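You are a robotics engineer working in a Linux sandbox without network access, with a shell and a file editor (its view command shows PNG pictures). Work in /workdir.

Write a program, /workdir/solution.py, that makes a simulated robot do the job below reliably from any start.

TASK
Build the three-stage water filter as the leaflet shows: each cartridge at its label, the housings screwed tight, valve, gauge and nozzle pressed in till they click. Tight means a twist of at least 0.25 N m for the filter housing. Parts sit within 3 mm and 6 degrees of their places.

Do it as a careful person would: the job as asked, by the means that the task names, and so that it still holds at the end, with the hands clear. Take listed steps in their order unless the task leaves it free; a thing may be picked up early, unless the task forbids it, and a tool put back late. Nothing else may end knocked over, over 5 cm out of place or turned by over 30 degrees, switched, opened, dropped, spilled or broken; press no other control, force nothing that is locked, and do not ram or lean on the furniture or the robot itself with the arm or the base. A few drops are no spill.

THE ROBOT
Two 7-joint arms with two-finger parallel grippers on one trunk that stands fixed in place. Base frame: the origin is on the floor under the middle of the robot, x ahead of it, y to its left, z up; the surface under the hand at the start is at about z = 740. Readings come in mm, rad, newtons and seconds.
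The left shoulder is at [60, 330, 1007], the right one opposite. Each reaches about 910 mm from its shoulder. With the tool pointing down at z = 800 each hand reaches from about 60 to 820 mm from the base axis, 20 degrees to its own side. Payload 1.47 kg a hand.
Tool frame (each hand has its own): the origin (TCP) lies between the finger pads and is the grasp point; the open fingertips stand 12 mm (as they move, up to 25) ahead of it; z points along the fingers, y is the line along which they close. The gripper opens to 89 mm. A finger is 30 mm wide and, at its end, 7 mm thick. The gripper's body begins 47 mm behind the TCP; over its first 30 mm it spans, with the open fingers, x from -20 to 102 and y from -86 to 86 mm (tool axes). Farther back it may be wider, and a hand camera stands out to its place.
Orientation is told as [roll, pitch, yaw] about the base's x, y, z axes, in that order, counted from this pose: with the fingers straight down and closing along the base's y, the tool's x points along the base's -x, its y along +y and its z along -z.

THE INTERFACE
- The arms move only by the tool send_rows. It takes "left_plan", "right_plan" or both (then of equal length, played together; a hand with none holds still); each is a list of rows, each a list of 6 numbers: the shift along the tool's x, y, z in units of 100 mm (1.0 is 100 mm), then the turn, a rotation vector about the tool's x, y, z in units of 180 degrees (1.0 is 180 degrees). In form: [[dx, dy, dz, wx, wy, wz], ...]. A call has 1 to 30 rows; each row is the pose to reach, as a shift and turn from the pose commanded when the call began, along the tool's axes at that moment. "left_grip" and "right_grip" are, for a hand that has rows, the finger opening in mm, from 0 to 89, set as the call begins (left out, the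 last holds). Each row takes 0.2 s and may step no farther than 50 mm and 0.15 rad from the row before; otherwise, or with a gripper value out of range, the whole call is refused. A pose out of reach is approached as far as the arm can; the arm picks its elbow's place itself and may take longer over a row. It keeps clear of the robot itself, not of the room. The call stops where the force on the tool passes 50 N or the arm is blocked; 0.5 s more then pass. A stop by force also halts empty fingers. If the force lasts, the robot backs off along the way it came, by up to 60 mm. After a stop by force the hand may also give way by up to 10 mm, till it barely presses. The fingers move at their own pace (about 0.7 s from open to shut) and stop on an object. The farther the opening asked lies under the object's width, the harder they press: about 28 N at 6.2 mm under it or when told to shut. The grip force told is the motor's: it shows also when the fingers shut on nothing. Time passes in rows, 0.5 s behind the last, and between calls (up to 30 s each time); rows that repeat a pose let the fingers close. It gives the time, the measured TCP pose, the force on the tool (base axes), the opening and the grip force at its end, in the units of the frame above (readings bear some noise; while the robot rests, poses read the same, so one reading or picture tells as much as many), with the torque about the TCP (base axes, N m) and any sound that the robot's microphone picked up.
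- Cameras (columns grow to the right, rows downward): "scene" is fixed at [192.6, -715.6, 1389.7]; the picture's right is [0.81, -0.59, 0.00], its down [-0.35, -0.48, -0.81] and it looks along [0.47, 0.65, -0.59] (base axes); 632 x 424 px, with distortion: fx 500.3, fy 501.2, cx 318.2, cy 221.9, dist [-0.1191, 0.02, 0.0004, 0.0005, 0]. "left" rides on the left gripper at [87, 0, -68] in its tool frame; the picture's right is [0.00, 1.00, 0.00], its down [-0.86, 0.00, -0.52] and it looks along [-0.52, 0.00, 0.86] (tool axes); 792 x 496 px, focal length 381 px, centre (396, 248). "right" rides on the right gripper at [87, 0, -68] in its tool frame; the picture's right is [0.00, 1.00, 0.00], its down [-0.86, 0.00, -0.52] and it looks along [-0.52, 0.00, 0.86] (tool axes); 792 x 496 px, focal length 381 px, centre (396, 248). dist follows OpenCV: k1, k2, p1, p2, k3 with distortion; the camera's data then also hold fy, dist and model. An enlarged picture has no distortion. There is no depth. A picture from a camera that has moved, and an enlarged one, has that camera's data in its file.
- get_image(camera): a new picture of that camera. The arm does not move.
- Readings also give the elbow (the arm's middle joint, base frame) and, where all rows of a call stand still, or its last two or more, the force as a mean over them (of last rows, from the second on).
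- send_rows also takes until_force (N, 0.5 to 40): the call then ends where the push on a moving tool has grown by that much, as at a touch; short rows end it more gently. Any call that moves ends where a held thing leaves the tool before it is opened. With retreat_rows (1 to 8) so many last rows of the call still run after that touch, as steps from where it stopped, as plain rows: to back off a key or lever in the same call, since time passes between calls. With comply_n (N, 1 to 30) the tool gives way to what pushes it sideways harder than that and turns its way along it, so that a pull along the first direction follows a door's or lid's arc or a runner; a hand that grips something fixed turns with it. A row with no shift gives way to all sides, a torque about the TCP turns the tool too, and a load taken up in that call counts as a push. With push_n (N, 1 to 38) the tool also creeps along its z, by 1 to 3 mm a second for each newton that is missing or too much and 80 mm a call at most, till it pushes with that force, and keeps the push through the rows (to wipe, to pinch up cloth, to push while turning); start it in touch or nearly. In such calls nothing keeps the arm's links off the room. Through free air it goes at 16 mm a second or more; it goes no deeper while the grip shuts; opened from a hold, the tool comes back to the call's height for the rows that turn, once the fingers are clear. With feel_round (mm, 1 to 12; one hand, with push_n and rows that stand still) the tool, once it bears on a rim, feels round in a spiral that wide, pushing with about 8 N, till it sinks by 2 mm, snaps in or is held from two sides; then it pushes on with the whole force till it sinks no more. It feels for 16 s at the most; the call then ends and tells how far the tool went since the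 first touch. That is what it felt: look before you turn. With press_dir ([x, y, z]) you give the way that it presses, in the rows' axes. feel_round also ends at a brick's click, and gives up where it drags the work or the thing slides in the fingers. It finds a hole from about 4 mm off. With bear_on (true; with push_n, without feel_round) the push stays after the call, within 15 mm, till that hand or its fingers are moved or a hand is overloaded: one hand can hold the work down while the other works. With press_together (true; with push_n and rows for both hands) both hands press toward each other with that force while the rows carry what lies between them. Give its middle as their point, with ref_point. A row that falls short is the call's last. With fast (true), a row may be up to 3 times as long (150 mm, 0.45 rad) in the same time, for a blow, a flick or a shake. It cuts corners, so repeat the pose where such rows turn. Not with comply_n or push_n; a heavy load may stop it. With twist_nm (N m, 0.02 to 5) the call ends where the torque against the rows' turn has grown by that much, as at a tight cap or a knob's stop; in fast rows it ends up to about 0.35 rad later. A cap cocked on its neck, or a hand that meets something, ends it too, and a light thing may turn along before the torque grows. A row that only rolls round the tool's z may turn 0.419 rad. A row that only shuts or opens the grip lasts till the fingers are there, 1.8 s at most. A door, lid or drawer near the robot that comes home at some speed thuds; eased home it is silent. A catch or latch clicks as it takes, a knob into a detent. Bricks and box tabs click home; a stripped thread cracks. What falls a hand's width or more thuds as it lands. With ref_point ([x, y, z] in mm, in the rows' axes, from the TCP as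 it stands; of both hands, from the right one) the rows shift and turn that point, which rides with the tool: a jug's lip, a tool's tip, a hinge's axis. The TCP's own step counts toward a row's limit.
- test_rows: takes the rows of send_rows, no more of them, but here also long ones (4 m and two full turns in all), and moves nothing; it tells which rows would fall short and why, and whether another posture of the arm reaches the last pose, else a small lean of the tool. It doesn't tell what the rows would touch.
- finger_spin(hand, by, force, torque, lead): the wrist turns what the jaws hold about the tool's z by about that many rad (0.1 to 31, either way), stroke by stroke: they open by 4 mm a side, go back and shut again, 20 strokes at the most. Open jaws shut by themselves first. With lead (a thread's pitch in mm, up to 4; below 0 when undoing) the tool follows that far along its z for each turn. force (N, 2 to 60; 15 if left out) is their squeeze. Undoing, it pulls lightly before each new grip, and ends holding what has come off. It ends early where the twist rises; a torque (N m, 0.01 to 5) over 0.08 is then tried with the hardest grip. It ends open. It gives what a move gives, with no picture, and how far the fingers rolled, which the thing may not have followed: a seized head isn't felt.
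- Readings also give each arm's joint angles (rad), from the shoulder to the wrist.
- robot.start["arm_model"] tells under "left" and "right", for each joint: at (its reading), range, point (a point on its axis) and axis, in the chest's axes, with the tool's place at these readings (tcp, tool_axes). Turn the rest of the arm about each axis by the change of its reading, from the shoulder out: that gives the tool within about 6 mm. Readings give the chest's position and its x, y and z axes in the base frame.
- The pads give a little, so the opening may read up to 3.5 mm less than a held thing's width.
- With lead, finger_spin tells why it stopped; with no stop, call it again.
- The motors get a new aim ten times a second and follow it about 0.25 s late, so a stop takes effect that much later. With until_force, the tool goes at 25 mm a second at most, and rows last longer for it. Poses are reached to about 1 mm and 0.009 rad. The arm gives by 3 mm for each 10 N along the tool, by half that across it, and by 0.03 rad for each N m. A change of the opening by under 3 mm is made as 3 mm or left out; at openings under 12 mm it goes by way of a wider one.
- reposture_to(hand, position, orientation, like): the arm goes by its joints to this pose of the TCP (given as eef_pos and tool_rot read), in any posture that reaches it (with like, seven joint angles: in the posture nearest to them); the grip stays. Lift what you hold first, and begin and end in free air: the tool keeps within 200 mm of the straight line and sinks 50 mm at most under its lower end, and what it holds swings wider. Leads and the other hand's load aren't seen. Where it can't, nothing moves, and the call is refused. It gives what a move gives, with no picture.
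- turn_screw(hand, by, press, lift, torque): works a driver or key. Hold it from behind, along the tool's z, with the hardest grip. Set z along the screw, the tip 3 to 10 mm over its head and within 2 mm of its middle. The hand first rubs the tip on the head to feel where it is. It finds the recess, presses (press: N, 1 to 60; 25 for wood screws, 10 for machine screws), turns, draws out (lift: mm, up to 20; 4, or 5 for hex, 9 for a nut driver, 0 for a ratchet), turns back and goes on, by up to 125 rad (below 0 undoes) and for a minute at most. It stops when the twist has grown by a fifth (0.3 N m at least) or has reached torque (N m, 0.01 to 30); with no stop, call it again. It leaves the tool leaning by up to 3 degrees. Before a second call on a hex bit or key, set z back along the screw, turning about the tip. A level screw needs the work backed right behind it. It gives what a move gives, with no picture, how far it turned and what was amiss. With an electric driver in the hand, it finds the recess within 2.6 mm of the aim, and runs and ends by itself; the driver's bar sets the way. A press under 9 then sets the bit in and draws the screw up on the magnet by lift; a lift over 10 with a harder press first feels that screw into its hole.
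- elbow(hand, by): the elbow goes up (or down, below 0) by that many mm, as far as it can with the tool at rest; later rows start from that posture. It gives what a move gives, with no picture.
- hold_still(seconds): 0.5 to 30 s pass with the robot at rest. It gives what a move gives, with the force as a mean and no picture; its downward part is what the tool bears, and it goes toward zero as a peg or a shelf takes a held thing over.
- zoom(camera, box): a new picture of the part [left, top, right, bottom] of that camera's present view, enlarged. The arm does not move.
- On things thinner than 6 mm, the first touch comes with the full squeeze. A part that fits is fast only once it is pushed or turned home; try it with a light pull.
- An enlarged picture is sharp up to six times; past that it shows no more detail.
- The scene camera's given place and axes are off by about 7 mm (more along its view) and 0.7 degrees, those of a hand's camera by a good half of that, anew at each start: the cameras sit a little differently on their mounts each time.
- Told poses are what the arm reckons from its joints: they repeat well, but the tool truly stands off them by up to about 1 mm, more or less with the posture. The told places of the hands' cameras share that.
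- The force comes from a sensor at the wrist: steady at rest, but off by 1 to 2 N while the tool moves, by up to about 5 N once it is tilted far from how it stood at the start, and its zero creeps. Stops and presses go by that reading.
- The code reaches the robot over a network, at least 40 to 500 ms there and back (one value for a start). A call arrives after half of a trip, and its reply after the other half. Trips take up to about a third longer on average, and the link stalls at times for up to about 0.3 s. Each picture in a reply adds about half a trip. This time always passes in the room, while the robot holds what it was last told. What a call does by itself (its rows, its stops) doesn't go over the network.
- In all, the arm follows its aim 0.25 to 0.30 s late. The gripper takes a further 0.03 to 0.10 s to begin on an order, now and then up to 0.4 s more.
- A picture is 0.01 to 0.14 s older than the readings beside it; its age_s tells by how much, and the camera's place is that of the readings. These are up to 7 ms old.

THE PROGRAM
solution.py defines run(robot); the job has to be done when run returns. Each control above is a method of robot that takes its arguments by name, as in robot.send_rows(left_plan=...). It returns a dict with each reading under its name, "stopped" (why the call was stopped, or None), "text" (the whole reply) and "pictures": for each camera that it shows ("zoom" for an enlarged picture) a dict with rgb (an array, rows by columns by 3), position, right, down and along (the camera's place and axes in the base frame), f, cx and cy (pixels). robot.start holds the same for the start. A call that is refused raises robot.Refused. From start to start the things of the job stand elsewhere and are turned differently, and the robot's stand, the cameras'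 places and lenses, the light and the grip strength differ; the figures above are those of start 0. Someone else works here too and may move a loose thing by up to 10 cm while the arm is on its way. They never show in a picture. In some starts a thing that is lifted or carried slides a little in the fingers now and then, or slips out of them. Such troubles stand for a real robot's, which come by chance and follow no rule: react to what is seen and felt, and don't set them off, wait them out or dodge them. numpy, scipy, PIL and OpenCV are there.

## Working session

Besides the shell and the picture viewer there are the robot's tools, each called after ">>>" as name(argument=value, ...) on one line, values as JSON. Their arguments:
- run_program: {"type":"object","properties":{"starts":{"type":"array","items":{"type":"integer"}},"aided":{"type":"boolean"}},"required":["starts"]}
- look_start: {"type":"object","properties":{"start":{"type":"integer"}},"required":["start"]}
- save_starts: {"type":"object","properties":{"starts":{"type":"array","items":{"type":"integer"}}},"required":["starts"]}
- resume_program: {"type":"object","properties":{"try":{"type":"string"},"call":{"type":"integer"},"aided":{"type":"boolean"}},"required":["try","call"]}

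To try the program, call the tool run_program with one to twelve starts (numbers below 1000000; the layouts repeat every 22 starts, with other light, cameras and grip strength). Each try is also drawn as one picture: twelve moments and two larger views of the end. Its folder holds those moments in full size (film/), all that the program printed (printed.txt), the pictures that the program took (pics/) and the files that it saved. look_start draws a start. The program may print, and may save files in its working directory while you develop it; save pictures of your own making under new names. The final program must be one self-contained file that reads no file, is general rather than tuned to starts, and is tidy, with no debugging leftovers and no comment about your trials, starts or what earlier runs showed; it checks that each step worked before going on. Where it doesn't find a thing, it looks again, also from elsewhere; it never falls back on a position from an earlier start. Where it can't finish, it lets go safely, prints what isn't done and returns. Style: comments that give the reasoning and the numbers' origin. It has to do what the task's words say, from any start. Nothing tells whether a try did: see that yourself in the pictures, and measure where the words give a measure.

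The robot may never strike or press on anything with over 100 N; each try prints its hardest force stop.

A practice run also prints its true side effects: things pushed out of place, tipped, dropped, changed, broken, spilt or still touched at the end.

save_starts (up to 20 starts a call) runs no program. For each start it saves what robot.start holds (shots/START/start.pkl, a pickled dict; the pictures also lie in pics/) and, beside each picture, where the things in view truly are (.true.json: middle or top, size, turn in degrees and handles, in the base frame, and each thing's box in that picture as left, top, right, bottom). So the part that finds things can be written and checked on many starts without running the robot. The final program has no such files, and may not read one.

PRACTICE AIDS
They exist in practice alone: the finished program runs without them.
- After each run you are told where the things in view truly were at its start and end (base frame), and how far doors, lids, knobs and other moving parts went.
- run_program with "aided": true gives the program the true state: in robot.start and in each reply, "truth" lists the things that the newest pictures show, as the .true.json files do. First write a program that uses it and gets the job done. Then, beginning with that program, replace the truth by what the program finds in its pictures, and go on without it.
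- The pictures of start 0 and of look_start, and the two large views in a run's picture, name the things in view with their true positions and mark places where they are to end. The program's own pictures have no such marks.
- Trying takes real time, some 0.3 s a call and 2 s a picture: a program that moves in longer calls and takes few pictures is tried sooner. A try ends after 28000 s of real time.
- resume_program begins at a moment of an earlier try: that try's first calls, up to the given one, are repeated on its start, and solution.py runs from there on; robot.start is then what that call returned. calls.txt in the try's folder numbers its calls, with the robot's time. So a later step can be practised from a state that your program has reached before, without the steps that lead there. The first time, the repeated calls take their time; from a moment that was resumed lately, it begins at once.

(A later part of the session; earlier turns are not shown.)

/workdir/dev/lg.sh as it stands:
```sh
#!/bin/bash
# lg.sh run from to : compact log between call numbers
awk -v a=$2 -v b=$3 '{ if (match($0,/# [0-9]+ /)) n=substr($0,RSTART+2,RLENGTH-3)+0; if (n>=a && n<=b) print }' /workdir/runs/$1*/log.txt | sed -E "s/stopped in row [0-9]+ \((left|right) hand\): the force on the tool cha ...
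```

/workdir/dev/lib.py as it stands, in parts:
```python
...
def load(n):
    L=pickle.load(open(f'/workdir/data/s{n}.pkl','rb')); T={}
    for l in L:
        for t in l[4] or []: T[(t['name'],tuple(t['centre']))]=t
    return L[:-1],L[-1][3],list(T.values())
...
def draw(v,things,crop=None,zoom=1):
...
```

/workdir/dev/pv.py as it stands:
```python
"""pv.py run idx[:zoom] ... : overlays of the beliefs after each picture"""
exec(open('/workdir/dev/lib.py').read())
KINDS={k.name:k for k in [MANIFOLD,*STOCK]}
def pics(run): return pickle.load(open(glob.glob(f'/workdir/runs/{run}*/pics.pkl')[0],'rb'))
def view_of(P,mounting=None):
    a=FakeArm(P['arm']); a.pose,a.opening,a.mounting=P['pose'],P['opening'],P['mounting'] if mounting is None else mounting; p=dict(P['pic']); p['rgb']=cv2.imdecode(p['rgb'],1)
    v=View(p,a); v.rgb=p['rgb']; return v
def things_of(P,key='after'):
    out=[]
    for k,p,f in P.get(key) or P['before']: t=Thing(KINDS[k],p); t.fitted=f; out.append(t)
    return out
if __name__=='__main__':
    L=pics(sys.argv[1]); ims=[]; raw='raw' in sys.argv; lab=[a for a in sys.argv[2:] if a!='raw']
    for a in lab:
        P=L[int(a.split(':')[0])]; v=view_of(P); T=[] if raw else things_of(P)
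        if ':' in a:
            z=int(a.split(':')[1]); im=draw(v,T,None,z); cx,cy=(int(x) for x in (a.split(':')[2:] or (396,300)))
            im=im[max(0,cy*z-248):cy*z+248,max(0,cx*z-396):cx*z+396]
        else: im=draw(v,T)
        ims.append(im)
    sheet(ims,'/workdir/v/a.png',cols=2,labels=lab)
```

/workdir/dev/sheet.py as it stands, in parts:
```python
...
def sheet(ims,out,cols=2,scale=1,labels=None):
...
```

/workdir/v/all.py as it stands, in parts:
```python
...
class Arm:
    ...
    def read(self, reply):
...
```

>>> run_program(starts=[120,129,131], aided=true)

```text
start 120: the program ran to its end; ended at 1997 s after 829 calls; force stops 0; side effects: none; picture: runs/051_start120/film.png
truly, at the start (base frame, mm): seal ring middle [557.0, -302.0, 760.0], turned -98.0 degrees; core tube middle [495.0, -453.0, 790.0], turned -67.0 degrees; sediment cartridge middle [624.0, 291.0, 776.0], turned 37.0 degrees; seal ring middle [646.0, -314.0, 760.0], turned -98.0 degrees; core tube middle [541.0, -434.0, 790.0], turned -67.0 degrees; carbon cartridge middle [768.0, 238.0, 776.0], turned -62.0 degrees; seal ring middle [736.0, -326.0, 760.0], turned -98.0 degrees; core tube middle [587.0, -415.0, 790.0], turned -67.0 degrees; resin cartridge middle [437.0, 201.0, 776.0], turned -179.0 degrees; filter housing middle [385.0, 271.0, 767.0], turned -43.0 degrees; filter housing middle [595.0, 461.0, 767.0], turned 42.0 degrees; filter housing middle [704.0, 389.0, 767.0], turned -58.0 degrees; inlet valve middle [803.0, -75.0, 753.0], turned -93.0 degrees; pressure gauge middle [871.0, -113.0, 762.0], turned 8.0 degrees; outlet nozzle middle [767.0, -215.0, 747.0], turned 93.0 degrees; tube block middle [541.0, -434.0, 755.0],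 turned -67.0 degrees
truly, at the end (base frame, mm): seal ring middle [640.0, 57.0, 772.0], turned -101.0 degrees; core tube middle [640.0, -118.0, 814.0], turned -75.0 degrees; sediment cartridge middle [640.0, 58.0, 820.0], turned 6.0 degrees; seal ring middle [640.0, -30.0, 772.0], turned 108.0 degrees; core tube middle [640.0, -30.0, 814.0], turned 120.0 degrees; carbon cartridge middle [640.0, -29.0, 820.0], turned -152.0 degrees; seal ring middle [640.0, -119.0, 772.0], turned -80.0 degrees; resin cartridge middle [640.0, -117.0, 820.0], turned 136.0 degrees; filter housing middle [640.0, -30.0, 821.0], turned 9.0 degrees; filter housing middle [640.0, 58.0, 821.0], turned -122.0 degrees; filter housing middle [640.0, -118.0, 821.0], turned 26.0 degrees; inlet valve middle [608.0, 138.0, 804.0], turned -89.0 degrees; pressure gauge middle [672.0, 138.0, 794.0], turned -92.0 degrees; outlet nozzle middle [640.0, -208.0, 814.0], turned -90.0 degrees
[186] Trying again, as the seal ring does not come up.
[266] Trying again, as the fingers did not close on the outlet nozzle.
[391] Trying again, as the filter housing seems not to be where it was.
[582] Trying again, as the fingers did not close on the inlet valve.
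[829] END calls 829 t 1996 cpu 221 pics 132

start 129: the program ran to its end; ended at 2191 s after 867 calls; force stops 0; side effects: none; picture: runs/051_start129/film.png
truly, at the start (base frame, mm): seal ring middle [570.0, -320.0, 760.0], turned -90.0 degrees; core tube middle [476.0, -402.0, 790.0], turned -110.0 degrees; sediment cartridge middle [776.0, 251.0, 776.0], turned 173.0 degrees; seal ring middle [660.0, -320.0, 760.0], turned -90.0 degrees; core tube middle [523.0, -420.0, 790.0], turned -110.0 degrees; carbon cartridge middle [707.0, 311.0, 776.0], turned 81.0 degrees; seal ring middle [750.0, -320.0, 760.0], turned -90.0 degrees; core tube middle [570.0, -437.0, 790.0], turned -110.0 degrees; resin cartridge middle [424.0, 158.0, 776.0], turned -135.0 degrees; filter housing middle [503.0, 420.0, 767.0], turned 91.0 degrees; filter housing middle [629.0, 442.0, 767.0], turned 18.0 degrees; filter housing middle [763.0, 434.0, 767.0], turned 54.0 degrees; inlet valve middle [753.0, -10.0, 748.0], turned -103.0 degrees; pressure gauge middle [837.0, -142.0, 762.0], turned 156.0 degrees; outlet nozzle middle [771.0, -251.0, 747.0], turned 66.0 degrees; tube block middle [523.0, -420.0, 755.0], turned -110.0 degrees
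truly, at the end (base frame, mm): 
[120] Trying again, as the fingers did not close on the seal ring.
[382] Trying again, as the sediment cartridge left the fingers.
[867] END calls 867 t 2191 cpu 226 pics 124

start 131: the program ran to its end; ended at 1779 s after 671 calls; force stops 0; side effects: none; picture: runs/051_start131/film.png
truly, at the start (base frame, mm): seal ring middle [495.0, -272.0, 760.0], turned -113.0 degrees; core tube middle [598.0, -454.0, 790.0], turned -77.0 degrees; sediment cartridge middle [712.0, 245.0, 776.0], turned -2.0 degrees; seal ring middle [578.0, -308.0, 760.0], turned -113.0 degrees; core tube middle [647.0, -443.0, 790.0], turned -77.0 degrees; carbon cartridge middle [742.0, 181.0, 776.0], turned -168.0 degrees; seal ring middle [660.0, -344.0, 760.0], turned -113.0 degrees; core tube middle [695.0, -432.0, 790.0], turned -77.0 degrees; resin cartridge middle [558.0, 206.0, 776.0], turned 95.0 degrees; filter housing middle [451.0, 427.0, 767.0], turned 177.0 degrees; filter housing middle [706.0, 337.0, 767.0], turned 37.0 degrees; filter housing middle [804.0, 449.0, 767.0], turned 112.0 degrees; inlet valve middle [744.0, 1.0, 748.0], turned 152.0 degrees; pressure gauge middle [880.0, -151.0, 762.0], turned -164.0 degrees; outlet nozzle middle [782.0, -240.0, 747.0], turned 87.0 degrees; seal holder middle [578.0, -308.0, 750.0], turned -113.0 degrees
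truly, at the end (base frame, mm): seal ring middle [639.0, -118.0, 772.0], turned 98.0 degrees; core tube middle [640.0, 58.0, 814.0], turned 180.0 degrees; sediment cartridge middle [640.0, 58.0, 820.0], turned -17.0 degrees; seal ring middle [640.0, -30.0, 772.0], turned -87.0 degrees; core tube middle [640.0, -30.0, 814.0], turned 120.0 degrees; carbon cartridge middle [641.0, -30.0, 820.0], turned 117.0 degrees; seal ring middle [640.0, 58.0, 772.0], turned -21.0 degrees; resin cartridge middle [640.0, -117.0, 820.0], turned 64.0 degrees; filter housing middle [640.0, 58.0, 821.0], turned 11.0 degrees; filter housing middle [640.0, -30.0, 821.0], turned 41.0 degrees; filter housing middle [640.0, -118.0, 821.0], turned 26.0 degrees; inlet valve middle [608.0, 138.0, 804.0], turned -91.0 degrees; pressure gauge middle [672.0, 138.0, 794.0], turned -89.0 degrees; outlet nozzle middle [640.0, -208.0, 813.0], turned -91.0 degrees
[671] END calls 671 t 1779 cpu 155 pics 94
```

```bash
cd /workdir; grep -c snap runs/051*/log.txt; grep leant runs/051*/log.txt | head; grep "< inspect" runs/051*/log.txt; ls runs/051_start129 runs/051_start129/film; dev/lg.sh 051_start120 130 275 | cut -c1-200
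```

```text
runs/051_start120/log.txt:3
runs/051_start129/log.txt:3
runs/051_start131/log.txt:3
runs/051_start120/log.txt:  < inspect foot 777.9 err [ 0.3  1.  -0.1] tilt 0/0 yaw 161/-108.0
runs/051_start120/log.txt:  < inspect foot 773.3 err [-0.4  0.9  1.3] tilt 0/1 yaw -179/-89.0
runs/051_start120/log.txt:  < inspect foot 773.2 err [-0.7  0.8  0.3] tilt 0/0 yaw 34/34.0
runs/051_start120/log.txt:  < inspect foot 772.0 err [-0.5  0.9  0.1] tilt 1/0 yaw -91/-92.0
runs/051_start120/log.txt:  < inspect foot 780.0 err [-0.8  0.8  2.1] tilt 2/0 yaw 77/75.0
runs/051_start120/log.txt:  < inspect foot 771.7 err [-2.4  1.1 -1.5] tilt 3/3 yaw -61/-61.0
runs/051_start120/log.txt:  < inspect foot 771.8 err [-2.3  0.5 -1.9] tilt 1/1 yaw -90/-90.0
runs/051_start129/log.txt:  < inspect foot 778.0 
runs/051_start129/log.txt:  < inspect foot 772.2 
runs/051_start129/log.txt:  < inspect foot 772.4 
runs/051_start129/log.txt:  < inspect foot 773.7 
runs/051_start129/log.txt:  < inspect foot 772.2 
runs/051_start129/log.txt:  < inspect foot 778.9 
runs/051_start129/log.txt:  < inspect foot 772.1 
runs/051_start129/log.txt:  < inspect foot 772.2 
runs/051_start131/log.txt:  < inspect foot 777.4 err [-0.5 -1.4  0.2] tilt 2/2 yaw 49/138.0
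runs/051_start131/log.txt:  < inspect foot 772.0 err [ 0.4 -1.3  0. ] tilt 0/0 yaw 178/-91.0
runs/051_start131/log.txt:  < inspect foot 773.1 err [-0.4 -1.1  0.2] tilt 0/0 yaw 165/165.0
runs/051_start131/log.txt:  < inspect foot 772.2 err [-0.  -1.3  0.3] tilt 0/0 yaw -88/-89.0
runs/051_start131/log.txt:  < inspect foot 778.1 err [-0.3 -0.8 -0.6] tilt 1/0 yaw -163/-164.0
runs/051_start131/log.txt:  < inspect foot 772.2 err [-0.4 -0.9 -0.5] tilt 0/0 yaw -91/-91.0
runs/051_start129:
calls.txt
film
film.png
log.txt
pics
pics.pkl
printed.txt
solution.py
state202.pkl
state242.pkl
state288.pkl
state314.pkl
state347.pkl
state370.pkl
state441.pkl
state462.pkl
state485.pkl
state49.pkl
state522.pkl
state559.pkl
state597.pkl
state682.pkl
state775.pkl
state97.pkl

runs/051_start129/film:
00_0s.png
01_51s.png
02_132s.png
03_191s.png
04_299s.png
05_471s.png
06_726s.png
07_970s.png
08_1204s.png
09_1449s.png
10_1791s.png
11_2191s.png
 # 130 picture 31 right aim
 > measure_load
 < measure_load [638.5 -28.9 818.9] share 0.81 err [-1.7 1. -1.1] tilt 7/7 yaw -148/109.0
 > mouth seal ring
 < mouth [-0.1 -0.9 44.8]
 # 131 259s R send 1 [658. -17.1 825.9] F [ 0.1 -0.2 -0.7] w 9.2 
 # 132 picture 32 right aim
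 > measure_load
 < measure_load [639.2 -30.4 800.1] share 0.82 err [-1. 0.5 -0.9] tilt 7/7 yaw -148/109.0
 > mouth seal ring
 < mouth [ 0.4 -0.9 45. ]
 # 133 261s R send 1 [658. -17. 823.5] F [ 0.1 0.1 -0.2] w 9.2 
 # 134 266s R send 22 {u: 2} [658. -16.5 809.2] F [ 0. 0. -0.1] w 9.2 TOUCH
 # 135 267s R send 3 {u: 2} [658.2 -16.4 809. ] F [0.1 0. 0.3] w 9.2 TOUCH
 # 136 268s R send 1 [658.3 -16.4 809.1] F [0.2 0. 0.1] w 9.2 
 # 137 270s R send 1 {g: 20.0} [658.4 -16.4 810.1] F [ 0. 0. -0.1] w 19.9 
 # 138 272s R send 7 [658.1 -16.4 879.7] F [ 0.1 -0.2 -0.3] w 19.9 
 # 139 picture 33 right insert
 > see_in_place seal ring seal ring
 < see_in_place merit 0.47 err [-1.1 0.8 0. ] tilt 0/0 yaw -90/108.0
== 2 seal ring call 139 t 272 cpu 36
> take seal ring
 > come_to seal ring
 # 140 275s R send 1 {g: 20.0} [658.1 -16.4 879.3] F [ 0.1 -0.3 -0.2] w 19.9 
 # 141 276s R send 1 [657.5 -16.8 893.8] F [-0.4 -0.2 -0.3] w 19.9 
 # 144 284s R send 2 [ 712.6 -337.1 859.2] F [ 0.2 0.1 -0.2] w 19.9 
 # 145 picture 34 right come_to
 gone? seal holder False moved 4.5 err [-2.5 1.3 0.5] tilt 0/0 yaw -8/-97.0
 gone? seal ring False moved 4.2 err [-1.9 1.5 0. ] tilt 0/0 yaw 0/-97.0
 gone? outlet nozzle False moved 4.5 err [-2.9 2.5 0.4] tilt 90/90 yaw 95/93.0
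 # 146 286s R send 1 {g: 20.0} [ 712.5 -337.2 859.2] F [ 0.2 0.1 -0.6] w 19.9 
 # 147 287s R send 2 [ 712.1 -337. 903.8] F [ 0.4 -0.2 0.1] w 19.9 
 # 149 290s R send 2 [ 705.8 -324.4 859.1] F [ 0.2 0.1 -0.2] w 19.9 
 # 150 picture 35 right come_to
 < come_to right lean 0/0 cost 0.8 w 6 s 0 o 20 back 0/0 err [-1.2 1.2 0. ] tilt 0/0 yaw -0/-97.0
 > cock seal ring
 # 151 292s R send 1 {g: 66.0} [ 705.1 -324.5 859. ] F [ 0.2 0.1 -0.3] w 65.9 
 # 152 294s R send 3 [ 720. -325.4 850.3] F [0. 0.1 0. ] w 65.9 
 # 153 300s R send 27 {u: 5} [ 719.3 -325.1 782.6] F [ 0.3 -0.3 -0.2] w 65.9 
 # 154 301s R send 3 [ 728.6 -324.7 783.3] F [ 0.1 0.4 -0.1] w 65.9 
 # 155 304s R send 11 [ 722.7 -324.7 797.2] F [ 0.2 0. -0.4] w 65.9 
 # 156 306s R send 5 [ 719.5 -324.9 849.7] F [-0.3 0.2 -0.2] w 65.9 
 # 157 picture 36 right cock
 < cock off [ 1.8 0.2 -1.3] err [-2.1 1.4 -0.3] tilt 1/0 yaw 0/-99.0
 > come_to seal ring
 # 158 308s R send 1 {g: 20.0} [ 719.7 -324.9 849.7] F [-0.1 0.2 -0.1] w 19.5 
 # 159 310s R send 2 [ 719.5 -324.8 893.8] F [-0.3 -0.1 -0.5] w 19.5 
 # 161 313s R send 2 [ 719. -303.8 859.3] F [0.1 0.1 0.2] w 19.5 
 # 162 picture 37 right come_to
 gone? seal ring False moved 1.5 err [-0.5 1.4 -0.3] tilt 1/0 yaw -0/-99.0
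 gone? outlet nozzle False moved 2.3 err [-0.9 1.2 0.4] tilt 90/90 yaw 93/93.0
 < come_to right lean 0/0 cost 1.1 w 6 s 0 o 20 back 0/0 err [-0.5 1.4 -0.3] tilt 1/0 yaw -0/-99.0
 > cock seal ring
 # 163 315s R send 1 {g: 66.0} [ 718.8 -303.9 859.3] F [0.2 0. 0. ] w 65.9 
 # 164 317s R send 3 [ 724.8 -316.1 849.5] F [-0.1 0.3 0. ] w 65.9 
 # 165 323s R send 27 {u: 5} [ 725.1 -316.4 782.5] F [0. 0.1 0.1] w 65.9 
 # 166 325s R send 3 [ 729.2 -323.9 783.2] F [ 0. 0. -0.1] w 65.9 
 # 167 328s R send 11 [ 726.5 -318.6 796.2] F [ 0.1 -0.2 -0.2] w 65.9 
 # 168 331s R send 5 [ 725.8 -316.6 849.7] F [ 0.2 0.1 -0.5] w 65.9 
 # 169 picture 38 right cock
 < cock off [ 0.8 -1.4 -1.4] err [-1.2 1.9 -0.4] tilt 1/0 yaw 0/-103.0
 > come_to seal ring
 # 170 334s R send 1 {g: 20.0} [ 725.7 -316.5 849.4] F [ 0. -0.2 -0.5] w 20.4 
 # 171 335s R send 2 [ 725. -316.4 894.2] F [ 0.2 -0.3 -0.6] w 20.4 
 # 173 340s R send 2 [ 710.4 -338.2 859.4] F [0. 0.5 0. ] w 20.4 
 # 174 picture 39 right come_to
 gone? outlet nozzle False moved 2.1 err [-2.1 3. 0.4] tilt 90/90 yaw 93/93.0
 < come_to right lean 0/0 cost 0.8 w 6 s 0 o 20 back 0/0 err [-1.8 1. -0.4] tilt 1/0 yaw 0/-103.0
 > cock seal ring
 # 175 342s R send 1 {g: 66.0} [ 710.4 -338. 859. ] F [0.3 0.2 0. ] w 65.9 
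 # 176 343s R send 3 [ 720.5 -331. 849.4] F [ 0.3 0. -0.6] w 65.9 
 # 177 349s R send 27 {u: 5} [ 721.1 -330.4 782.3] F [ 0.2 -0.1 -0.3] w 65.9 
 # 178 351s R send 3 [ 728.7 -326. 783. ] F [ 0.1 0. -0.2] w 65.9 
 # 179 354s R send 11 [ 723.5 -329.2 797.3] F [ 0.3 0. -0.2] w 65.9 
 # 180 356s R send 5 [ 720.7 -330.5 849.8] F [-0.4 0.2 -1. ] w 65.9 
 # 181 picture 40 right cock
 < cock off [ 1.9 0.3 -1.5] err [-2.6 0.8 -0.5] tilt 2/0 yaw 0/-102.0
 > come_to seal ring
 # 182 358s R send 1 {g: 20.0} [ 720.6 -330.5 849.6] F [-0.3 0.3 -1. ] w 19.5 
 # 183 360s R send 2 [ 720.3 -330.7 893.9] F [-0.4 0.1 -0.8] w 19.5 
 # 185 364s R send 2 [ 719.1 -304.8 859.5] F [ 0.1 -0.1 -0.4] w 19.5 
 # 186 picture 41 right come_to
 gone? seal holder False moved 2.3 err [-0.4 1.8 0.5] tilt 0/0 yaw -8/-97.0
 gone? seal ring False moved 2.0 err [-0.6 1. -0.5] tilt 2/0 yaw -1/-102.0
 gone? outlet nozzle False moved 2.3 err [-0.8 1.1 0.4] tilt 90/90 yaw 93/93.0
 < come_to right lean 0/0 cost 1.0 w 6 s 0 o 20 back 0/0 err [-0.6 1. -0.5] tilt 2/0 yaw -1/-102.0
Trying again, as the seal ring does not come up.
> recover
 # 187 366s R send 1 {g: 33.5} [ 718.9 -304.8 859.4] F [ 0.4 -0.1 -0.6] w 33.6 
 # 188 367s R send 2 [ 718.1 -304.9 903.4] F [ 0.4 0. -0.3] w 33.6 
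 # 190 372s R send 1 {g: 89.0} [ 719.6 -405.2 980. ] F [ 0.3 -0.1 -0.7] w 88.8 
 > take_stock
 gone? inlet valve False moved 4.5 err [-1.4 -1.9 0.1] tilt 90/90 yaw 147/-93.0
 gone? outlet nozzle False moved 2.1 err [-2.8 0.4 0.4] tilt 90/90 yaw 92/93.0
 gone? core tube False moved 1.5 err [-2.7 1.4 0. ] tilt 0/0 yaw 23/-67.0
 < take_stock missing []
> take seal ring
 > come_to seal ring
 # 200 389s R send 1 {g: 20.0} [ 632.9 -254.6 980. ] F [ 0.2 -0.2 -0.4] w 19.5 
 # 203 396s R send 2 [ 720.8 -345.6 859.9] F [0.4 0.3 0.2] w 19.5 
 # 204 picture 46 right come_to
 gone? fitting block False moved 2.1 
 gone? outlet nozzle False moved 2.3 err [-0.5 -0.3 0.4] tilt 90/90 yaw 93/93.0
 < come_to right lean 0/0 cost 1.3 w 6 s 0 o 20 back 0/0 err [-0.4 0.2 -0.5] tilt 2/0 yaw -1/-102.0
 > cock seal ring
 # 205 398s R send 1 {g: 66.0} [ 720.5 -345.7 859.5] F [0.5 0.3 0. ] w 65.5 
 # 206 399s R send 3 [ 725.8 -334.2 849.6] F [ 0.4 0. -0.3] w 65.5 
 # 207 406s R send 27 {u: 5} [ 726.1 -333.6 782.2] F [ 0.3 -0.2 -0.5] w 65.5 
 # 208 407s R send 3 [ 730.5 -326.5 782.2] F [ 0.1 0.2 -0.4] w 65.5 
 # 209 410s R send 11 [ 727.3 -331. 797.1] F [-0.1 0. -0.9] w 65.5 
 # 210 412s R send 5 [ 725.6 -334.1 849.8] F [ 0.4 0.4 -0.4] w 65.5 
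 # 211 picture 47 right cock
 gone? seal holder False moved 1.6 err [-1.2 0.6 0.5] tilt 0/0 yaw -7/-97.0
 < cock off [ 2.7 3. -0.6] err [-1.1 0.1 -0.6] tilt 6/6 yaw -0/-100.0
 > come_to seal ring
 # 212 414s R send 1 {g: 20.0} [ 725.8 -333.9 849.5] F [ 0.3 0.4 -0.4] w 19.9 
 # 213 415s R send 2 [ 725.8 -334. 894. ] F [ 0. -0.1 -0.5] w 19.9 
 # 216 422s R send 2 [ 718.8 -338.1 859.8] F [0.5 0. 0.3] w 19.9 
 # 217 picture 48 right come_to
 gone? outlet nozzle False moved 3.5 err [-2.3 2.6 0.4] tilt 90/90 yaw 94/93.0
 < come_to right lean 0/0 cost 0.8 w 6 s 0 o 20 back 0/0 err [-1.4 0.3 -0.6] tilt 6/6 yaw -5/-100.0
 # 218 424s R send 1 [ 716.7 -336.8 858.8] F [ 0.1 0.1 -0.3] w 19.9 
 # 219 430s R send 28 {u: 5} [ 717.3 -336.8 788.8] F [ 0.3 0.4 -1. ] w 19.9 
 # 220 433s R send 12 {u: 2} [ 717.5 -336.7 784.3] F [0.3 0. 0. ] w 19.9 TOUCH
 # 221 435s R send 4 {u: 2} [ 717.6 -336.7 784.3] F [ 0.1 -0.1 0.3] w 19.9 TOUCH
 # 222 436s R send 1 [ 717.7 -336.6 784.3] F [ 0. -0.1 -0.1] w 19.9 
 # 223 437s R send 1 {g: 0.0} [ 717.2 -336.8 784.4] F [-0.3 -0.3 -0.1] w 10.1 
 # 224 440s R send 10 {u: 14} [ 717.6 -336.9 814.7] F [ 0.2 0. -0.7] w 10.1 
> insert seal ring
 # 225 442s R send 4 [ 717.1 -337. 904.5] F [ 0.3 0.1 -0.5] w 10.1 
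 # 227 445s R send 3 [ 627.5 -137.3 844.8] F [-0.2 0.1 0. ] w 10.1 
 # 228 picture 49 right aim
 > measure_load
 < measure_load [ 637.3 -118.1 819.1] share 0.79 err [-1.7 0. 0.1] tilt 5/5 yaw 10/-84.0
 > mouth seal ring
 < mouth [-1. -0.7 44. ]
 # 229 446s R send 1 [ 628.2 -136.9 824.9] F [ 0. 0.2 -0.3] w 10.1 
 # 230 picture 50 right aim
 > measure_load
 < measure_load [ 637.5 -118.3 798.8] share 0.81 err [-2.4 -0.2 -0.2] tilt 5/5 yaw 10/-84.0
 > mouth seal ring
 < mouth [-0.9 -0.8 43.9]
 # 231 448s R send 1 [ 628.7 -136.9 822.7] F [ 0.2 0.5 -0.2] w 10.1 
 # 232 453s R send 22 {u: 2} [ 628.8 -136.7 807.4] F [ 0.1 0.1 -0.2] w 10.1 TOUCH
 # 233 455s R send 2 {u: 2} [ 628.8 -136.7 807.4] F [ 0. 0. -0.1] w 10.1 TOUCH
 # 234 456s R send 1 [ 628.8 -136.7 807.4] F [ 0. 0.1 -0.2] w 10.1 
 # 235 457s R send 1 {g: 20.0} [ 628.9 -136.8 807.6] F [-0.2 0. 0. ] w 19.9 
 # 236 459s R send 7 [ 627.9 -137.1 878.4] F [ 0.1 0. -0.6] w 19.9 
 # 237 picture 51 right insert
 > see_in_place seal ring seal ring
 < see_in_place merit 0.24 err [-1.3 1.8 0. ] tilt 0/0 yaw -90/-80.0
== call 237 t 459 cpu 46
> prepare
 > take inlet valve
 > come_to inlet valve
 # 238 478s R send 1 {g: 32.81} [ 627.8 -137.1 878. ] F [ 0.2 0. -0.5] w 32.8 
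 # 239 479s R send 1 [ 628. -137.5 892.2] F [ 0.3 0.2 -0.7] w 32.8 
 # 242 486s R send 3 [794.5 -76.4 844.3] F [-0.3 0.2 -0.7] w 32.8 
 # 243 picture 52 right come_to
 gone? fitting block False moved 2.6 err [-2.1 1.6 0. ] tilt 90/0 yaw 88/178.0
 < come_to right lean 30/30 cost 1.5 w 19 s 0 o 33 back 0/0 err [-2. -1.8 0.1] tilt 90/90 yaw 141/-93.0
 # 244 488s R send 1 [793.8 -75.5 844.2] F [-0.1 0. -0.5] w 32.8 
 # 245 494s R send 28 {u: 5} [794. -75.4 774. ] F [-0.1 0.1 -0.5] w 32.8 
 # 246 496s R send 1 {g: 0.0} [794. -75.1 774.5] F [-0.2 0.4 0. ] w 18.9 
 # 247 499s R send 10 {u: 14} [793.6 -75.2 804.8] F [-0.1 0. -0.7] w 18.9 
 > set_down
 # 248 501s R send 5 [793.6 -75.1 909.4] F [ 0.1 0.5 -0.9] w 18.9 
 # 250 506s R send 4 [440.9 7.9 814. ] F [ 0. -0.5 0. ] w 18.9 
 # 251 512s R send 30 {u: 3} [440.6 7.5 777.6] F [-0.4 0.2 -0.8] w 18.9 
 # 252 514s R send 10 {u: 3} [440.7 7.8 775.1] F [-0.4 0.1 -0.2] w 18.9 TOUCH
 # 253 516s R send 8 {u: 3} [440.7 7.8 775.1] F [-0.5 0. -0.2] Tz 0.06 w 18.9 TOUCH
 # 254 517s R send 1 [440.7 7.8 775.1] F [-0.7 0. -0.2] Tz 0.06 w 18.9 
 # 255 518s R send 1 {g: 33.9} [440.7 7.8 775.1] F [-0.6 -0.1 -0.4] Tz 0.05 w 33.6 
 # 256 520s R send 7 [440.5 7.3 845.5] F [-0.1 -0.4 -0.4] w 33.6 
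 # 257 picture 53 right set_down
 gone? inlet valve False moved 17.4 err [ 1.5 -1.9 5.1] tilt 90/90 yaw -177/3.0
 > take outlet nozzle
 > come_to outlet nozzle
 # 258 540s R send 1 {g: 45.85} [440.5 7.5 845.3] F [-0.1 -0.1 -0.3] w 45.6 
 # 259 542s R send 3 [440.4 7.5 905.2] F [ 0. 0. -0.5] w 45.6 
 # 262 548s R send 3 [ 797.7 -207.7 838.9] F [-0.2 -0.5 -0.3] w 45.6 
 # 263 picture 54 right come_to
 < come_to right lean 15/15 cost 2.7 w 32 s 0 o 46 back 0/0 err [-1.7 1.6 0.4] tilt 90/90 yaw 93/93.0
 # 264 550s R send 1 [ 798.6 -207.3 839.1] F [ 0.1 -0.5 -0.4] w 45.6 
 # 265 557s R send 28 {u: 5} [ 798.4 -207.4 769.3] F [ 0. -0.1 0.1] w 45.6 
 # 266 558s R send 1 {g: 0.0} [ 799.9 -208. 773.1] F [-0.1 -0.9 4.2] w 0.0 
Trying again, as the fingers did not close on the outlet nozzle.
> recover
 # 267 560s R send 1 {g: 14.0} [ 799.7 -208. 773.1] F [-0.2 -0.3 -0.3] w 14.1 
 # 268 562s R send 6 [ 797.9 -207. 903.7] F [-0.1 -0.1 -0.7] w 14.1 
 # 270 567s R send 1 {g: 89.0} [ 715.5 -300.2 980.3] F [ 0.1 -0.2 -0.2] w 88.8 
```

View /workdir/runs/051_start129/film.png

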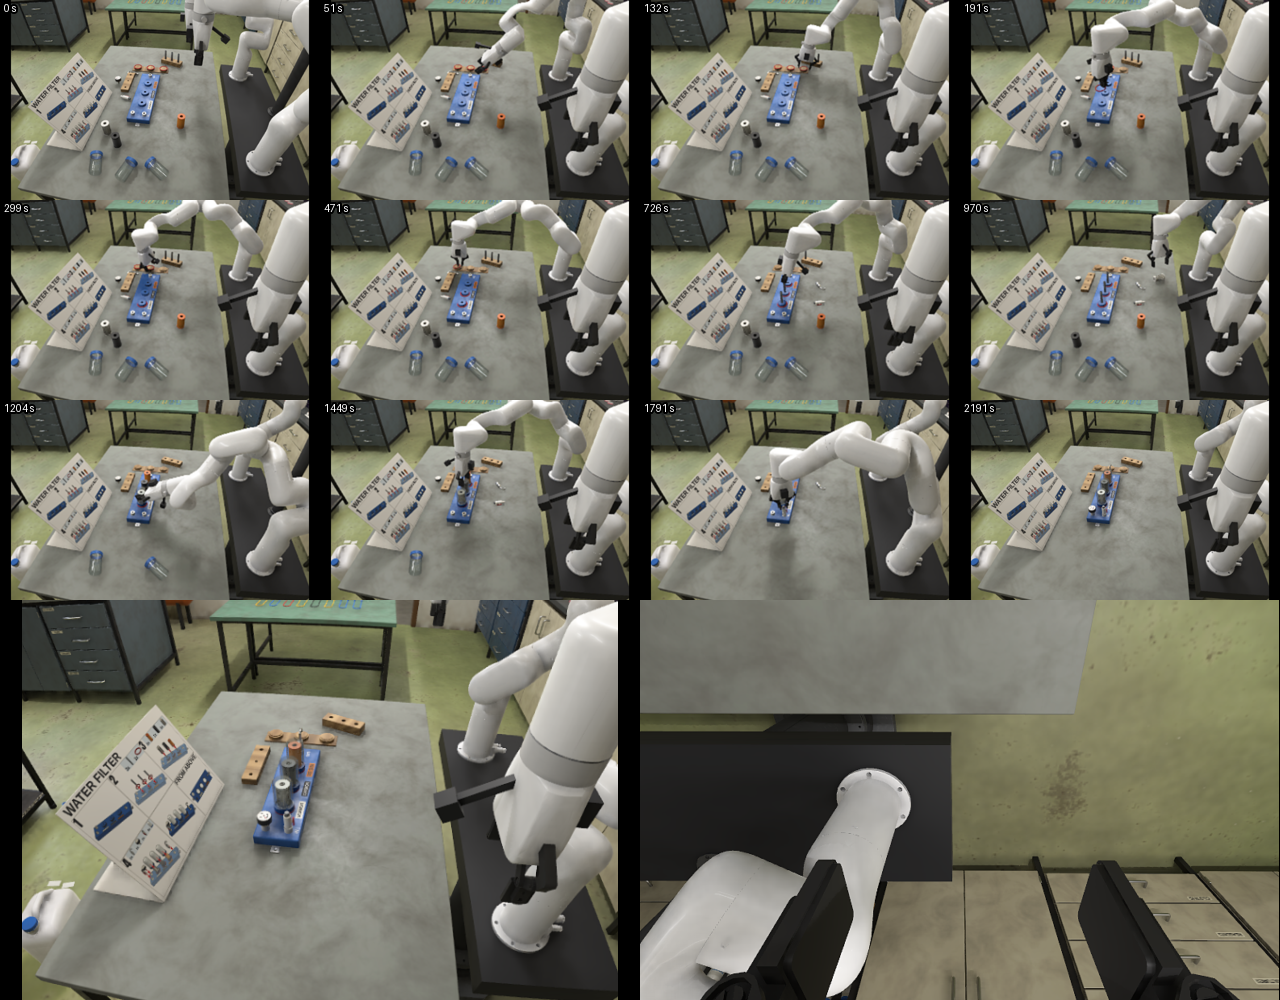

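```bash
cd /workdir && cat > /tmp/q.py <<'EOF'
import pickle
L=pickle.load(open('/workdir/runs/051_start129/pics.pkl','rb'))
print([(i,P['call'],P['arm'][0],None if P['truth'] is None else len(P['truth'])) for i,P in enumerate(L)])
EOF
python3 /tmp/q.py; cat runs/051_start129/printed.txt; ls runs/051_start129/pics | head -5; ls runs/051_start129/pics | tail -5
```

```text
[(0, 8, 'l', 15), (1, 10, 'l', 15), (2, 12, 'l', 16), (3, 15, 'l', 15), (4, 19, 'r', 16), (5, 21, 'r', 16), (6, 23, 'r', 16), (7, 26, 'r', 16), (8, 29, 'r', 16), (9, 31, 'r', 16), (10, 34, 'r', 16), (11, 36, 'r', 16), (12, 41, 'l', 16), (13, 44, 'l', 16), (14, 47, 'l', 16), (15, 49, 'l', 16), (16, 55, 'r', 16), (17, 62, 'r', 16), (18, 67, 'r', 16), (19, 74, 'r', 16), (20, 77, 'r', 16), (21, 88, 'r', 16), (22, 90, 'r', 16), (23, 97, 'r', 16), (24, 102, 'r', 16), (25, 109, 'r', 16), (26, 114, 'r', 16), (27, 125, 'r', 16), (28, 128, 'r', 16), (29, 131, 'r', 16), (30, 133, 'r', 16), (31, 137, 'r', 16), (32, 144, 'r', 16), (33, 150, 'r', 16), (34, 153, 'r', 16), (35, 160, 'r', 16), (36, 166, 'r', 16), (37, 173, 'r', 16), (38, 179, 'r', 16), (39, 182, 'r', 16), (40, 193, 'r', 16), (41, 195, 'r', 16), (42, 202, 'r', 16), (43, 207, 'r', 16), (44, 214, 'r', 16), (45, 220, 'r', 16), (46, 223, 'r', 16), (47, 233, 'r', 16), (48, 235, 'r', 16), (49, 242, 'r', 16), (50, 250, 'l', 16), (51, 265, 'l', 16), (52, 273, 'r', 16), (53, 288, 'r', 16), (54, 292, 'r', 16), (55, 295, 'r', 16), (56, 303, 'r', 16), (57, 314, 'r', 16), (58, 318, 'r', 16), (59, 326, 'r', 16), (60, 341, 'r', 16), (61, 350, 'r', 16), (62, 358, 'r', 16), (63, 370, 'r', 16), (64, 377, 'l', 16), (65, 386, 'l', 16), (66, 389, 'l', 16), (67, 391, 'l', 16), (68, 393, 'l', 16), (69, 400, 'r', 16), (70, 416, 'r', 16), (71, 423, 'l', 16), (72, 431, 'l', 16),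 (73, 441, 'l', 0), (74, 447, 'l', 0), (75, 453, 'l', 0), (76, 462, 'l', 0), (77, 469, 'r', 0), (78, 476, 'r', 0), (79, 485, 'r', 0), (80, 492, 'l', 0), (81, 500, 'l', 0), (82, 509, 'l', 0), (83, 527, 'l', 0), (84, 536, 'l', 0), (85, 545, 'l', 0), (86, 566, 'l', 0), (87, 573, 'l', 0), (88, 582, 'l', 0), (89, 604, 'l', 0), (90, 615, 'l', 0), (91, 620, 'l', 0), (92, 633, 'l', 0), (93, 636, 'l', 0), (94, 639, 'l', 0), (95, 660, 'l', 0), (96, 663, 'l', 0), (97, 666, 'l', 0), (98, 676, 'l', 0), (99, 679, 'l', 0), (100, 682, 'l', 0), (101, 689, 'r', 0), (102, 704, 'r', 0), (103, 713, 'l', 0), (104, 727, 'l', 0), (105, 731, 'l', 0), (106, 738, 'l', 0), (107, 741, 'l', 0), (108, 744, 'l', 0), (109, 769, 'l', 0), (110, 772, 'l', 0), (111, 775, 'l', 0), (112, 780, 'l', 0), (113, 789, 'l', 0), (114, 793, 'l', 0), (115, 813, 'l', 0), (116, 815, 'l', 0), (117, 817, 'l', 0), (118, 840, 'r', 0), (119, 843, 'r', 0), (120, 846, 'r', 0), (121, 858, 'r', 0), (122, 861, 'r', 0), (123, 864, 'r', 0)]
[120] Trying again, as the fingers did not close on the seal ring.
[382] Trying again, as the sediment cartridge left the fingers.
[867] END calls 867 t 2191 cpu 226 pics 124
000_left.json
000_left.png
000_right.json
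000_right.png
000_scene.json
923_right.png
926_right.json
926_right.png
929_right.json
929_right.png
```

```bash
cd /workdir && dev/lg.sh 051_start129 370 486 | cut -c1-200; python3 - <<'EOF'
import pickle
L=pickle.load(open('/workdir/runs/051_start129/pics.pkl','rb'))
for t in L[72]['truth']: print(t)
EOF
```

```text
 # 370 picture 63 right insert
 > see_in_place core tube core tube
 < see_in_place merit 0.03 err [-0. -0.1 0. ] tilt 0/0 yaw -90/-135.0
== 6 sediment cartridge call 370 t 840 cpu 86
> take sediment cartridge
 > come_to sediment cartridge
 # 373 846s L send 1 {g: 51.98} [ 250.1 480. 1130. ] F [ 0. 0. -0.2] w 52.5 
 # 376 853s L send 1 [774.3 249.4 877.3] F [ 0.1 0.3 -0.4] w 52.5 
 # 377 picture 64 left come_to
 gone? leaflet False moved 6.1 err [-0.6 -5.7 -1.5] tilt 0/0 yaw -91/-91.0
 < come_to left lean 15/15 cost 0.1 w 38 s 0 o 52 back 0/0 err [0.3 0. 0. ] tilt 0/0 yaw 0/173.0
 # 378 861s L send 28 {u: 5} [774.4 249.5 806.4] F [0.5 0.5 0. ] w 52.5 
 # 379 862s L send 1 {g: 0.0} [774.8 249.6 806.9] F [ 0.4 0.5 -0.1] w 37.6 
 # 380 865s L send 10 {u: 14} [774.3 249.7 836.8] F [-0.2 0.1 0.1] w 37.6 
> insert sediment cartridge
 # 381 867s L send 5 [774.2 249.7 941.1] F [ 0.2 -0.2 -0.2] w 37.6 
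Trying again, as the sediment cartridge left the fingers.
> recover
 # 383 871s L send 1 {g: 34.8} [690. 106.4 950. ] F [-0.1 0.2 0. ] w 34.9 
 # 385 874s L send 1 {g: 89.0} [639.7 16.1 980.2] F [0.4 0.2 0. ] w 88.4 
 > take_stock
 gone? leaflet False moved 5.5 err [-0.5 -0.1 -1.5] tilt 0/0 yaw -91/-91.0
 gone? fitting block False moved 1.6 
 < take_stock missing []
> take sediment cartridge
 > come_to sediment cartridge
 # 396 924s R send 1 {g: 86.69} [ 250.6 -480. 1129.6] F [-0.1 -0.4 -0.4] w 86.3 
 # 399 930s R send 2 [733.6 -30.9 858.9] F [ 0. -0.5 -0.6] w 86.3 
 # 400 picture 69 right come_to
 gone? fitting block False moved 1.9 err [-1.6 -0.4 0. ] tilt 90/0 yaw 90/-180.0
 gone? pressure gauge False moved 2.1 err [-1.6 -0.2 0.1] tilt 0/0 yaw -0/156.0
 gone? sediment cartridge False moved 1.6 err [-1. -0.3 0. ] tilt 90/90 yaw 94/5.0
 < come_to right lean 15/15 cost 2.2 w 73 s 0 o 87 back 0/0 err [-1. -0.3 0. ] tilt 90/90 yaw 94/5.0
 # 401 932s R send 1 [731.7 -30.9 858.4] F [ 0.3 -0.5 -0.5] w 86.3 
 # 402 938s R send 28 {u: 5} [732. -31.6 789.2] F [ 0.3 -0.6 -0.1] w 86.3 
 # 403 940s R send 1 [733.1 -31.2 788.4] F [-0.1 -0.1 -0.3] w 86.3 
 # 404 941s R send 1 {g: 0.0} [733. -31.2 788.6] F [ 0.4 -0.5 -0.2] w 72.9 
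 # 405 945s R send 10 {u: 14} [734. -31. 817.9] F [-0.1 -0.4 -0.7] w 72.9 
> set_down
 # 406 947s R send 5 [733.8 -30.7 923.7] F [ 0. -0.4 -0.6] w 72.9 
 # 409 955s R send 4 [ 334.8 -250.3 829.2] F [ 0.2 -0.5 -0.7] w 72.9 
 # 410 962s R send 30 {u: 3} [ 334.7 -250.2 794.1] F [ 0.4 -0.6 -0.6] w 72.9 
 # 411 964s R send 11 {u: 3} [ 334.7 -250.4 790.3] F [ 0.3 -0.2 -0.4] w 72.9 TOUCH
 # 412 965s R send 9 {u: 3} [ 334.8 -250.4 790.3] F [ 0.4 -0.2 0.2] w 72.9 TOUCH
 # 413 966s R send 1 [ 334.8 -250.3 790.3] F [ 0.3 -0.5 0.1] w 72.9 
 # 414 968s R send 1 {g: 87.9} [ 334.8 -250.4 790.3] F [ 0.6 0. -0.3] w 87.6 
 # 415 970s R send 7 [ 334.8 -250.5 860.6] F [ 0.7 -0.3 -0.3] w 87.6 
 # 416 picture 70 right set_down
 gone? sediment cartridge False moved 11.6 err [ 5.8 -5. -0. ] tilt 90/90 yaw -41/-56.0
> take sediment cartridge
 > come_to sediment cartridge
 # 417 973s R send 2 [ 334.6 -250.4 890.6] F [ 0.5 -0.2 -0.7] w 87.6 
 # 419 977s L send 1 {g: 52.0} [ 249.9 480.1 1129.4] F [-0.3 0.1 0.1] w 51.7 
 # 422 984s L send 3 [ 353.5 -228.9 840.1] F [0.2 0.2 0. ] w 51.7 
 # 423 picture 71 left come_to
 < come_to left lean 30/60 cost 0.5 w 38 s 0 o 52 back 0/0 err [ 5.1 -5. -0. ] tilt 90/90 yaw -45/-56.0
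 # 424 986s L send 1 [ 354. -230.1 840.2] F [0.2 0.3 0.2] w 51.7 
 # 425 993s L send 28 {u: 5} [ 354.2 -230.2 770.2] F [ 0.3 0.5 -0.2] w 51.7 
 # 426 994s L send 1 {g: 0.0} [ 354.3 -230.4 770.5] F [-0.4 0.9 2.5] w 36.8 
 # 427 997s L send 10 {u: 14} [ 353.9 -229.5 800. ] F [ 0.3 0.4 -0.1] w 36.8 
> insert sediment cartridge
 # 428 999s L send 5 [ 353.6 -229.7 904.7] F [ 0.2 0.3 -0.3] w 36.8 
 # 431 picture 72 left aim
 > measure_load
 < measure_load [641.8 57.7 877.8] share 0.48 err [ 0.2 0.9 -0.2] tilt 1/179 yaw -15/-60.0
 > mouth sediment cartridge
 < mouth [ -0.3 0.2 117.7]
 # 432 1006s L send 1 [628.6 61.2 939.1] F [-0.5 0.5 0.8] Tz -0.09 w 36.8 
 # 433 1007s L send 1 [628.4 60.6 937.7] F [-0.2 0.5 0.1] Tz -0.12 w 36.8 
 > lower
 # 434 1011s L send 16 {u: 3.5} [628.5 60.4 918.4] F [-0.3 -0.1 0.4] Tz -0.05 w 36.8 
 # 435 1018s L send 30 {u: 3.5} [628.9 60.5 883.1] F [-0.4 0. 0.5] Tz -0.05 w 36.8 
 # 436 1025s L send 30 {u: 3.5} [628.7 60.8 851.2] F [-0.3 0.3 0.9] Tz -0.09 w 36.8 TOUCH
 # 437 1027s L send 5 {u: 3.5} [628.3 60.6 851.2] F [-0.8 -0.1 1.1] Tz -0.05 w 36.8 TOUCH
 # 438 1028s L send 1 [628.3 60.6 851.2] F [-0.7 0.1 0.9] Tz -0.06 w 36.8 
 # 439 1029s L send 1 {g: 51.8} [628.4 60.7 851.2] F [-0.4 0.1 0.4] Tz -0.07 w 52.1 
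 # 440 1031s L send 7 [628. 60.5 921.1] F [-0.1 0.4 0.1] Tz -0.12 w 52.1 
 # 441 picture 73 left insert
 > see_in_place sediment cartridge sediment cartridge
 < see_in_place merit 0.67 
== 7 carbon cartridge call 441 t 1031 cpu 121
> take carbon cartridge
 > come_to carbon cartridge
 # 442 1034s L send 1 {g: 51.98} [628.1 60.5 921. ] F [-0.3 0.2 0. ] Tz -0.08 w 52.1 
 # 443 1035s L send 1 [627.8 60.3 936.7] F [-0.4 0.3 0. ] Tz -0.1 w 52.1 
 # 446 1044s L send 1 [705.5 312.9 877.3] F [-0.4 0.5 0.5] w 52.1 
 # 447 picture 74 left come_to
 < come_to left lean 15/15 cost 0.1 w 38 s 0 o 52 back 0/0 
 # 448 1051s L send 28 {u: 5} [705.8 312.7 807. ] F [0.1 0.1 0.6] w 52.1 
 # 449 1053s L send 1 {g: 0.0} [705.9 312.8 807.2] F [0.1 0.1 0.6] w 37.6 
 # 450 1056s L send 10 {u: 14} [704.9 312.5 836.8] F [-0.1 0. -0.3] w 37.6 
> insert carbon cartridge
 # 451 1058s L send 5 [705.4 312.8 941.6] F [ 0.4 0.4 -0.1] Tz -0.05 w 37.6 
 # 453 picture 75 left aim
 > measure_load
 < measure_load [640.2 -30.2 881.7] share 0.72 
 > mouth carbon cartridge
 < mouth [ 1.3 -0.5 118.1]
 # 454 1062s L send 1 [639.7 -29.4 939.4] F [ 0.2 0.1 -0.6] w 37.6 
 > lower
 # 455 1066s L send 16 {u: 3.5} [640. -29.7 919.7] F [-0.2 -0.2 -0.2] w 37.6 
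 # 456 1073s L send 30 {u: 3.5} [639.5 -29.4 884.3] F [ 0.1 0.3 -1. ] w 37.6 
 # 457 1080s L send 30 {u: 3.5} [639.9 -29.7 851.2] F [-0.1 0. 0.3] w 37.6 TOUCH
 # 458 1082s L send 4 {u: 3.5} [639.9 -29.7 851.2] F [0. 0.2 0.4] w 37.6 TOUCH
 # 459 1083s L send 1 [639.9 -29.7 851.2] F [-0.2 0.2 0.5] w 37.6 
 # 460 1084s L send 1 {g: 52.6} [639.9 -29.7 851.2] F [-0.3 0.2 0.4] w 52.5 
 # 461 1086s L send 7 [639.2 -29.5 921.9] F [-0.2 0. 0.6] w 52.5 
 # 462 picture 76 left insert
 > see_in_place carbon cartridge carbon cartridge
 < see_in_place merit 0.24 
== 8 resin cartridge call 462 t 1086 cpu 123
> take resin cartridge
 > come_to resin cartridge
 # 465 1095s R send 1 {g: 51.89} [ 250.2 -480. 1129.7] F [ 0.1 -0.7 -0.5] w 51.7 
 # 468 1103s R send 1 [423.5 157.8 876.7] F [ 0.4 -0.6 -0.5] w 51.7 
 # 469 picture 77 right come_to
 gone? resin cartridge False moved 1.6 
 gone? inlet valve False moved 2.2 
 < come_to right lean 0/0 cost 0.0 w 38 s 0 o 52 back 0/0 
 # 470 1105s R send 1 [422.5 157.6 876.8] F [ 0.3 -0.4 -0.3] w 51.7 
 # 471 1111s R send 28 {u: 5} [422.6 156.8 806.4] F [ 0.6 -0.6 -0.1] w 51.7 
 # 472 1113s R send 1 {g: 0.0} [422.6 157. 806.8] F [ 0.3 -0.7 -0.2] w 38.0 
 # 473 1116s R send 10 {u: 14} [422.8 156.8 836.9] F [ 0.4 -0.7 -0.9] w 38.0 
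> insert resin cartridge
 # 474 1118s R send 5 [422.5 156.7 941.7] F [ 0.2 -0.6 -1. ] w 38.0 
 # 476 picture 78 right aim
 > measure_load
 < measure_load [ 638.3 -116.9 882. ] share 0.63 
 > mouth resin cartridge
 < mouth [ -2.3 0.1 118. ]
 # 477 1124s R send 1 [ 638.9 -118.7 938.8] F [ 0.5 -0.7 -0.9] w 38.0 
 > lower
 # 478 1128s R send 16 {u: 3.5} [ 639.4 -118.8 919.8] F [ 0.4 -0.7 -0.6] w 38.0 
 # 479 1135s R send 30 {u: 3.5} [ 639.5 -118.8 884.2] F [ 0.3 -0.7 -0.9] w 38.0 
 # 480 1142s R send 30 {u: 3.5} [ 639.8 -119. 850.8] F [ 0.2 -0.7 -0.2] w 38.0 TOUCH
 # 481 1144s R send 3 {u: 3.5} [ 640. -118.9 850.8] F [ 0.3 -0.6 0. ] w 38.0 TOUCH
 # 482 1145s R send 1 [ 638.7 -119.2 851.6] F [ 0.4 -0.5 -0.6] w 38.0 
 # 483 1146s R send 1 {g: 53.0} [ 639.8 -119.2 851.3] F [ 0.2 -0.7 0. ] w 52.7 
 # 484 1149s R send 7 [ 639.2 -119.6 921.7] F [ 0.3 -0.7 -0.4] w 53.1 
 # 485 picture 79 right insert
 > see_in_place resin cartridge resin cartridge
 < see_in_place merit 0.19 
== 9 filter housing call 485 t 1149 cpu 125
> take filter housing
 > come_to filter housing
{'name': 'seal ring', 'centre': [639.0, 57.0, 772.0], 'size': [56.0, 56.0, 4.0], 'yaw': -116.0, 'tilt': 0, 'foot_top_z': [770.0, 774.0]}
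{'name': 'core tube', 'centre': [640.0, 58.0, 814.0], 'size': [13.0, 13.0, 88.0], 'yaw': 137.0, 'tilt': 0, 'foot_top_z': [770.0, 858.0]}
{'name': 'sediment cartridge', 'centre': [641.0, 57.0, 914.0], 'size': [38.0, 38.0, 72.0], 'yaw': -60.0, 'tilt': 179, 'foot_top_z': [877.0, 950.0]}
{'name': 'seal ring', 'centre': [641.0, -30.0, 772.0], 'size': [56.0, 56.0, 4.0], 'yaw': -93.0, 'tilt': 0, 'foot_top_z': [770.0, 774.0]}
{'name': 'core tube', 'centre': [640.0, -30.0, 814.0], 'size': [13.0, 13.0, 88.0], 'yaw': 78.0, 'tilt': 0, 'foot_top_z': [770.0, 858.0]}
{'name': 'carbon cartridge', 'centre': [707.0, 311.0, 776.0], 'size': [38.0, 38.0, 72.0], 'yaw': 81.0, 'tilt': 0, 'foot_top_z': [740.0, 812.0]}
{'name': 'seal ring', 'centre': [641.0, -118.0, 772.0], 'size': [56.0, 56.0, 4.0], 'yaw': 130.0, 'tilt': 0, 'foot_top_z': [770.0, 774.0]}
{'name': 'core tube', 'centre': [640.0, -118.0, 814.0], 'size': [13.0, 13.0, 88.0], 'yaw': -135.0, 'tilt': 0, 'foot_top_z': [770.0, 858.0]}
{'name': 'resin cartridge', 'centre': [424.0, 158.0, 776.0], 'size': [38.0, 38.0, 72.0], 'yaw': -135.0, 'tilt': 0, 'foot_top_z': [740.0, 812.0]}
{'name': 'filter housing', 'centre': [503.0, 420.0, 767.0], 'size': [54.0, 54.0, 94.0], 'yaw': 91.0, 'tilt': 90, 'foot_top_z': [740.0, 794.0]}
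{'name': 'filter housing', 'centre': [629.0, 442.0, 767.0], 'size': [54.0, 54.0, 94.0], 'yaw': 18.0, 'tilt': 90, 'foot_top_z': [740.0, 794.0]}
{'name': 'filter housing', 'centre': [763.0, 434.0, 767.0], 'size': [54.0, 54.0, 94.0], 'yaw': 54.0, 'tilt': 90, 'foot_top_z': [740.0, 794.0]}
{'name': 'inlet valve', 'centre': [441.0, -1.0, 748.0], 'size': [19.0, 26.0, 64.0], 'yaw': 107.0, 'tilt': 90, 'foot_top_z': [736.0, 761.0]}
{'name': 'pressure gauge', 'centre': [837.0, -142.0, 762.0], 'size': [38.0, 38.0, 44.0], 'yaw': 156.0, 'tilt': 0, 'foot_top_z': [740.0, 784.0]}
{'name': 'outlet nozzle', 'centre': [443.0, -158.0, 747.0], 'size': [39.0, 19.0, 81.0], 'yaw': -148.0, 'tilt': 90, 'foot_top_z': [734.0, 761.0]}
{'name': 'fitting block', 'centre': [775.0, -150.0, 751.0], 'size': [48.0, 178.0, 22.0], 'yaw': -180.0, 'tilt': 0, 'foot_top_z': [740.0, 762.0]}
```

```bash
cd /workdir && cat > /tmp/q.py <<'EOF'
exec(open('/workdir/dev/pv.py').read().split("\nif __name__")[0])
L=pics('051_start129'); ims=[]
for i in (64,69,70,71,72,73):
    P=L[i]; v=view_of(P); t=[t for t in things_of(P) if t.kind.name=='sediment cartridge'][0]
    ims.append(draw(v,[],(t.middle,260),3 if i!=72 else 1.5))
sheet(ims,'/workdir/v/a.png',cols=3)
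EOF
python3 /tmp/q.py
```

```text
(no output)
```

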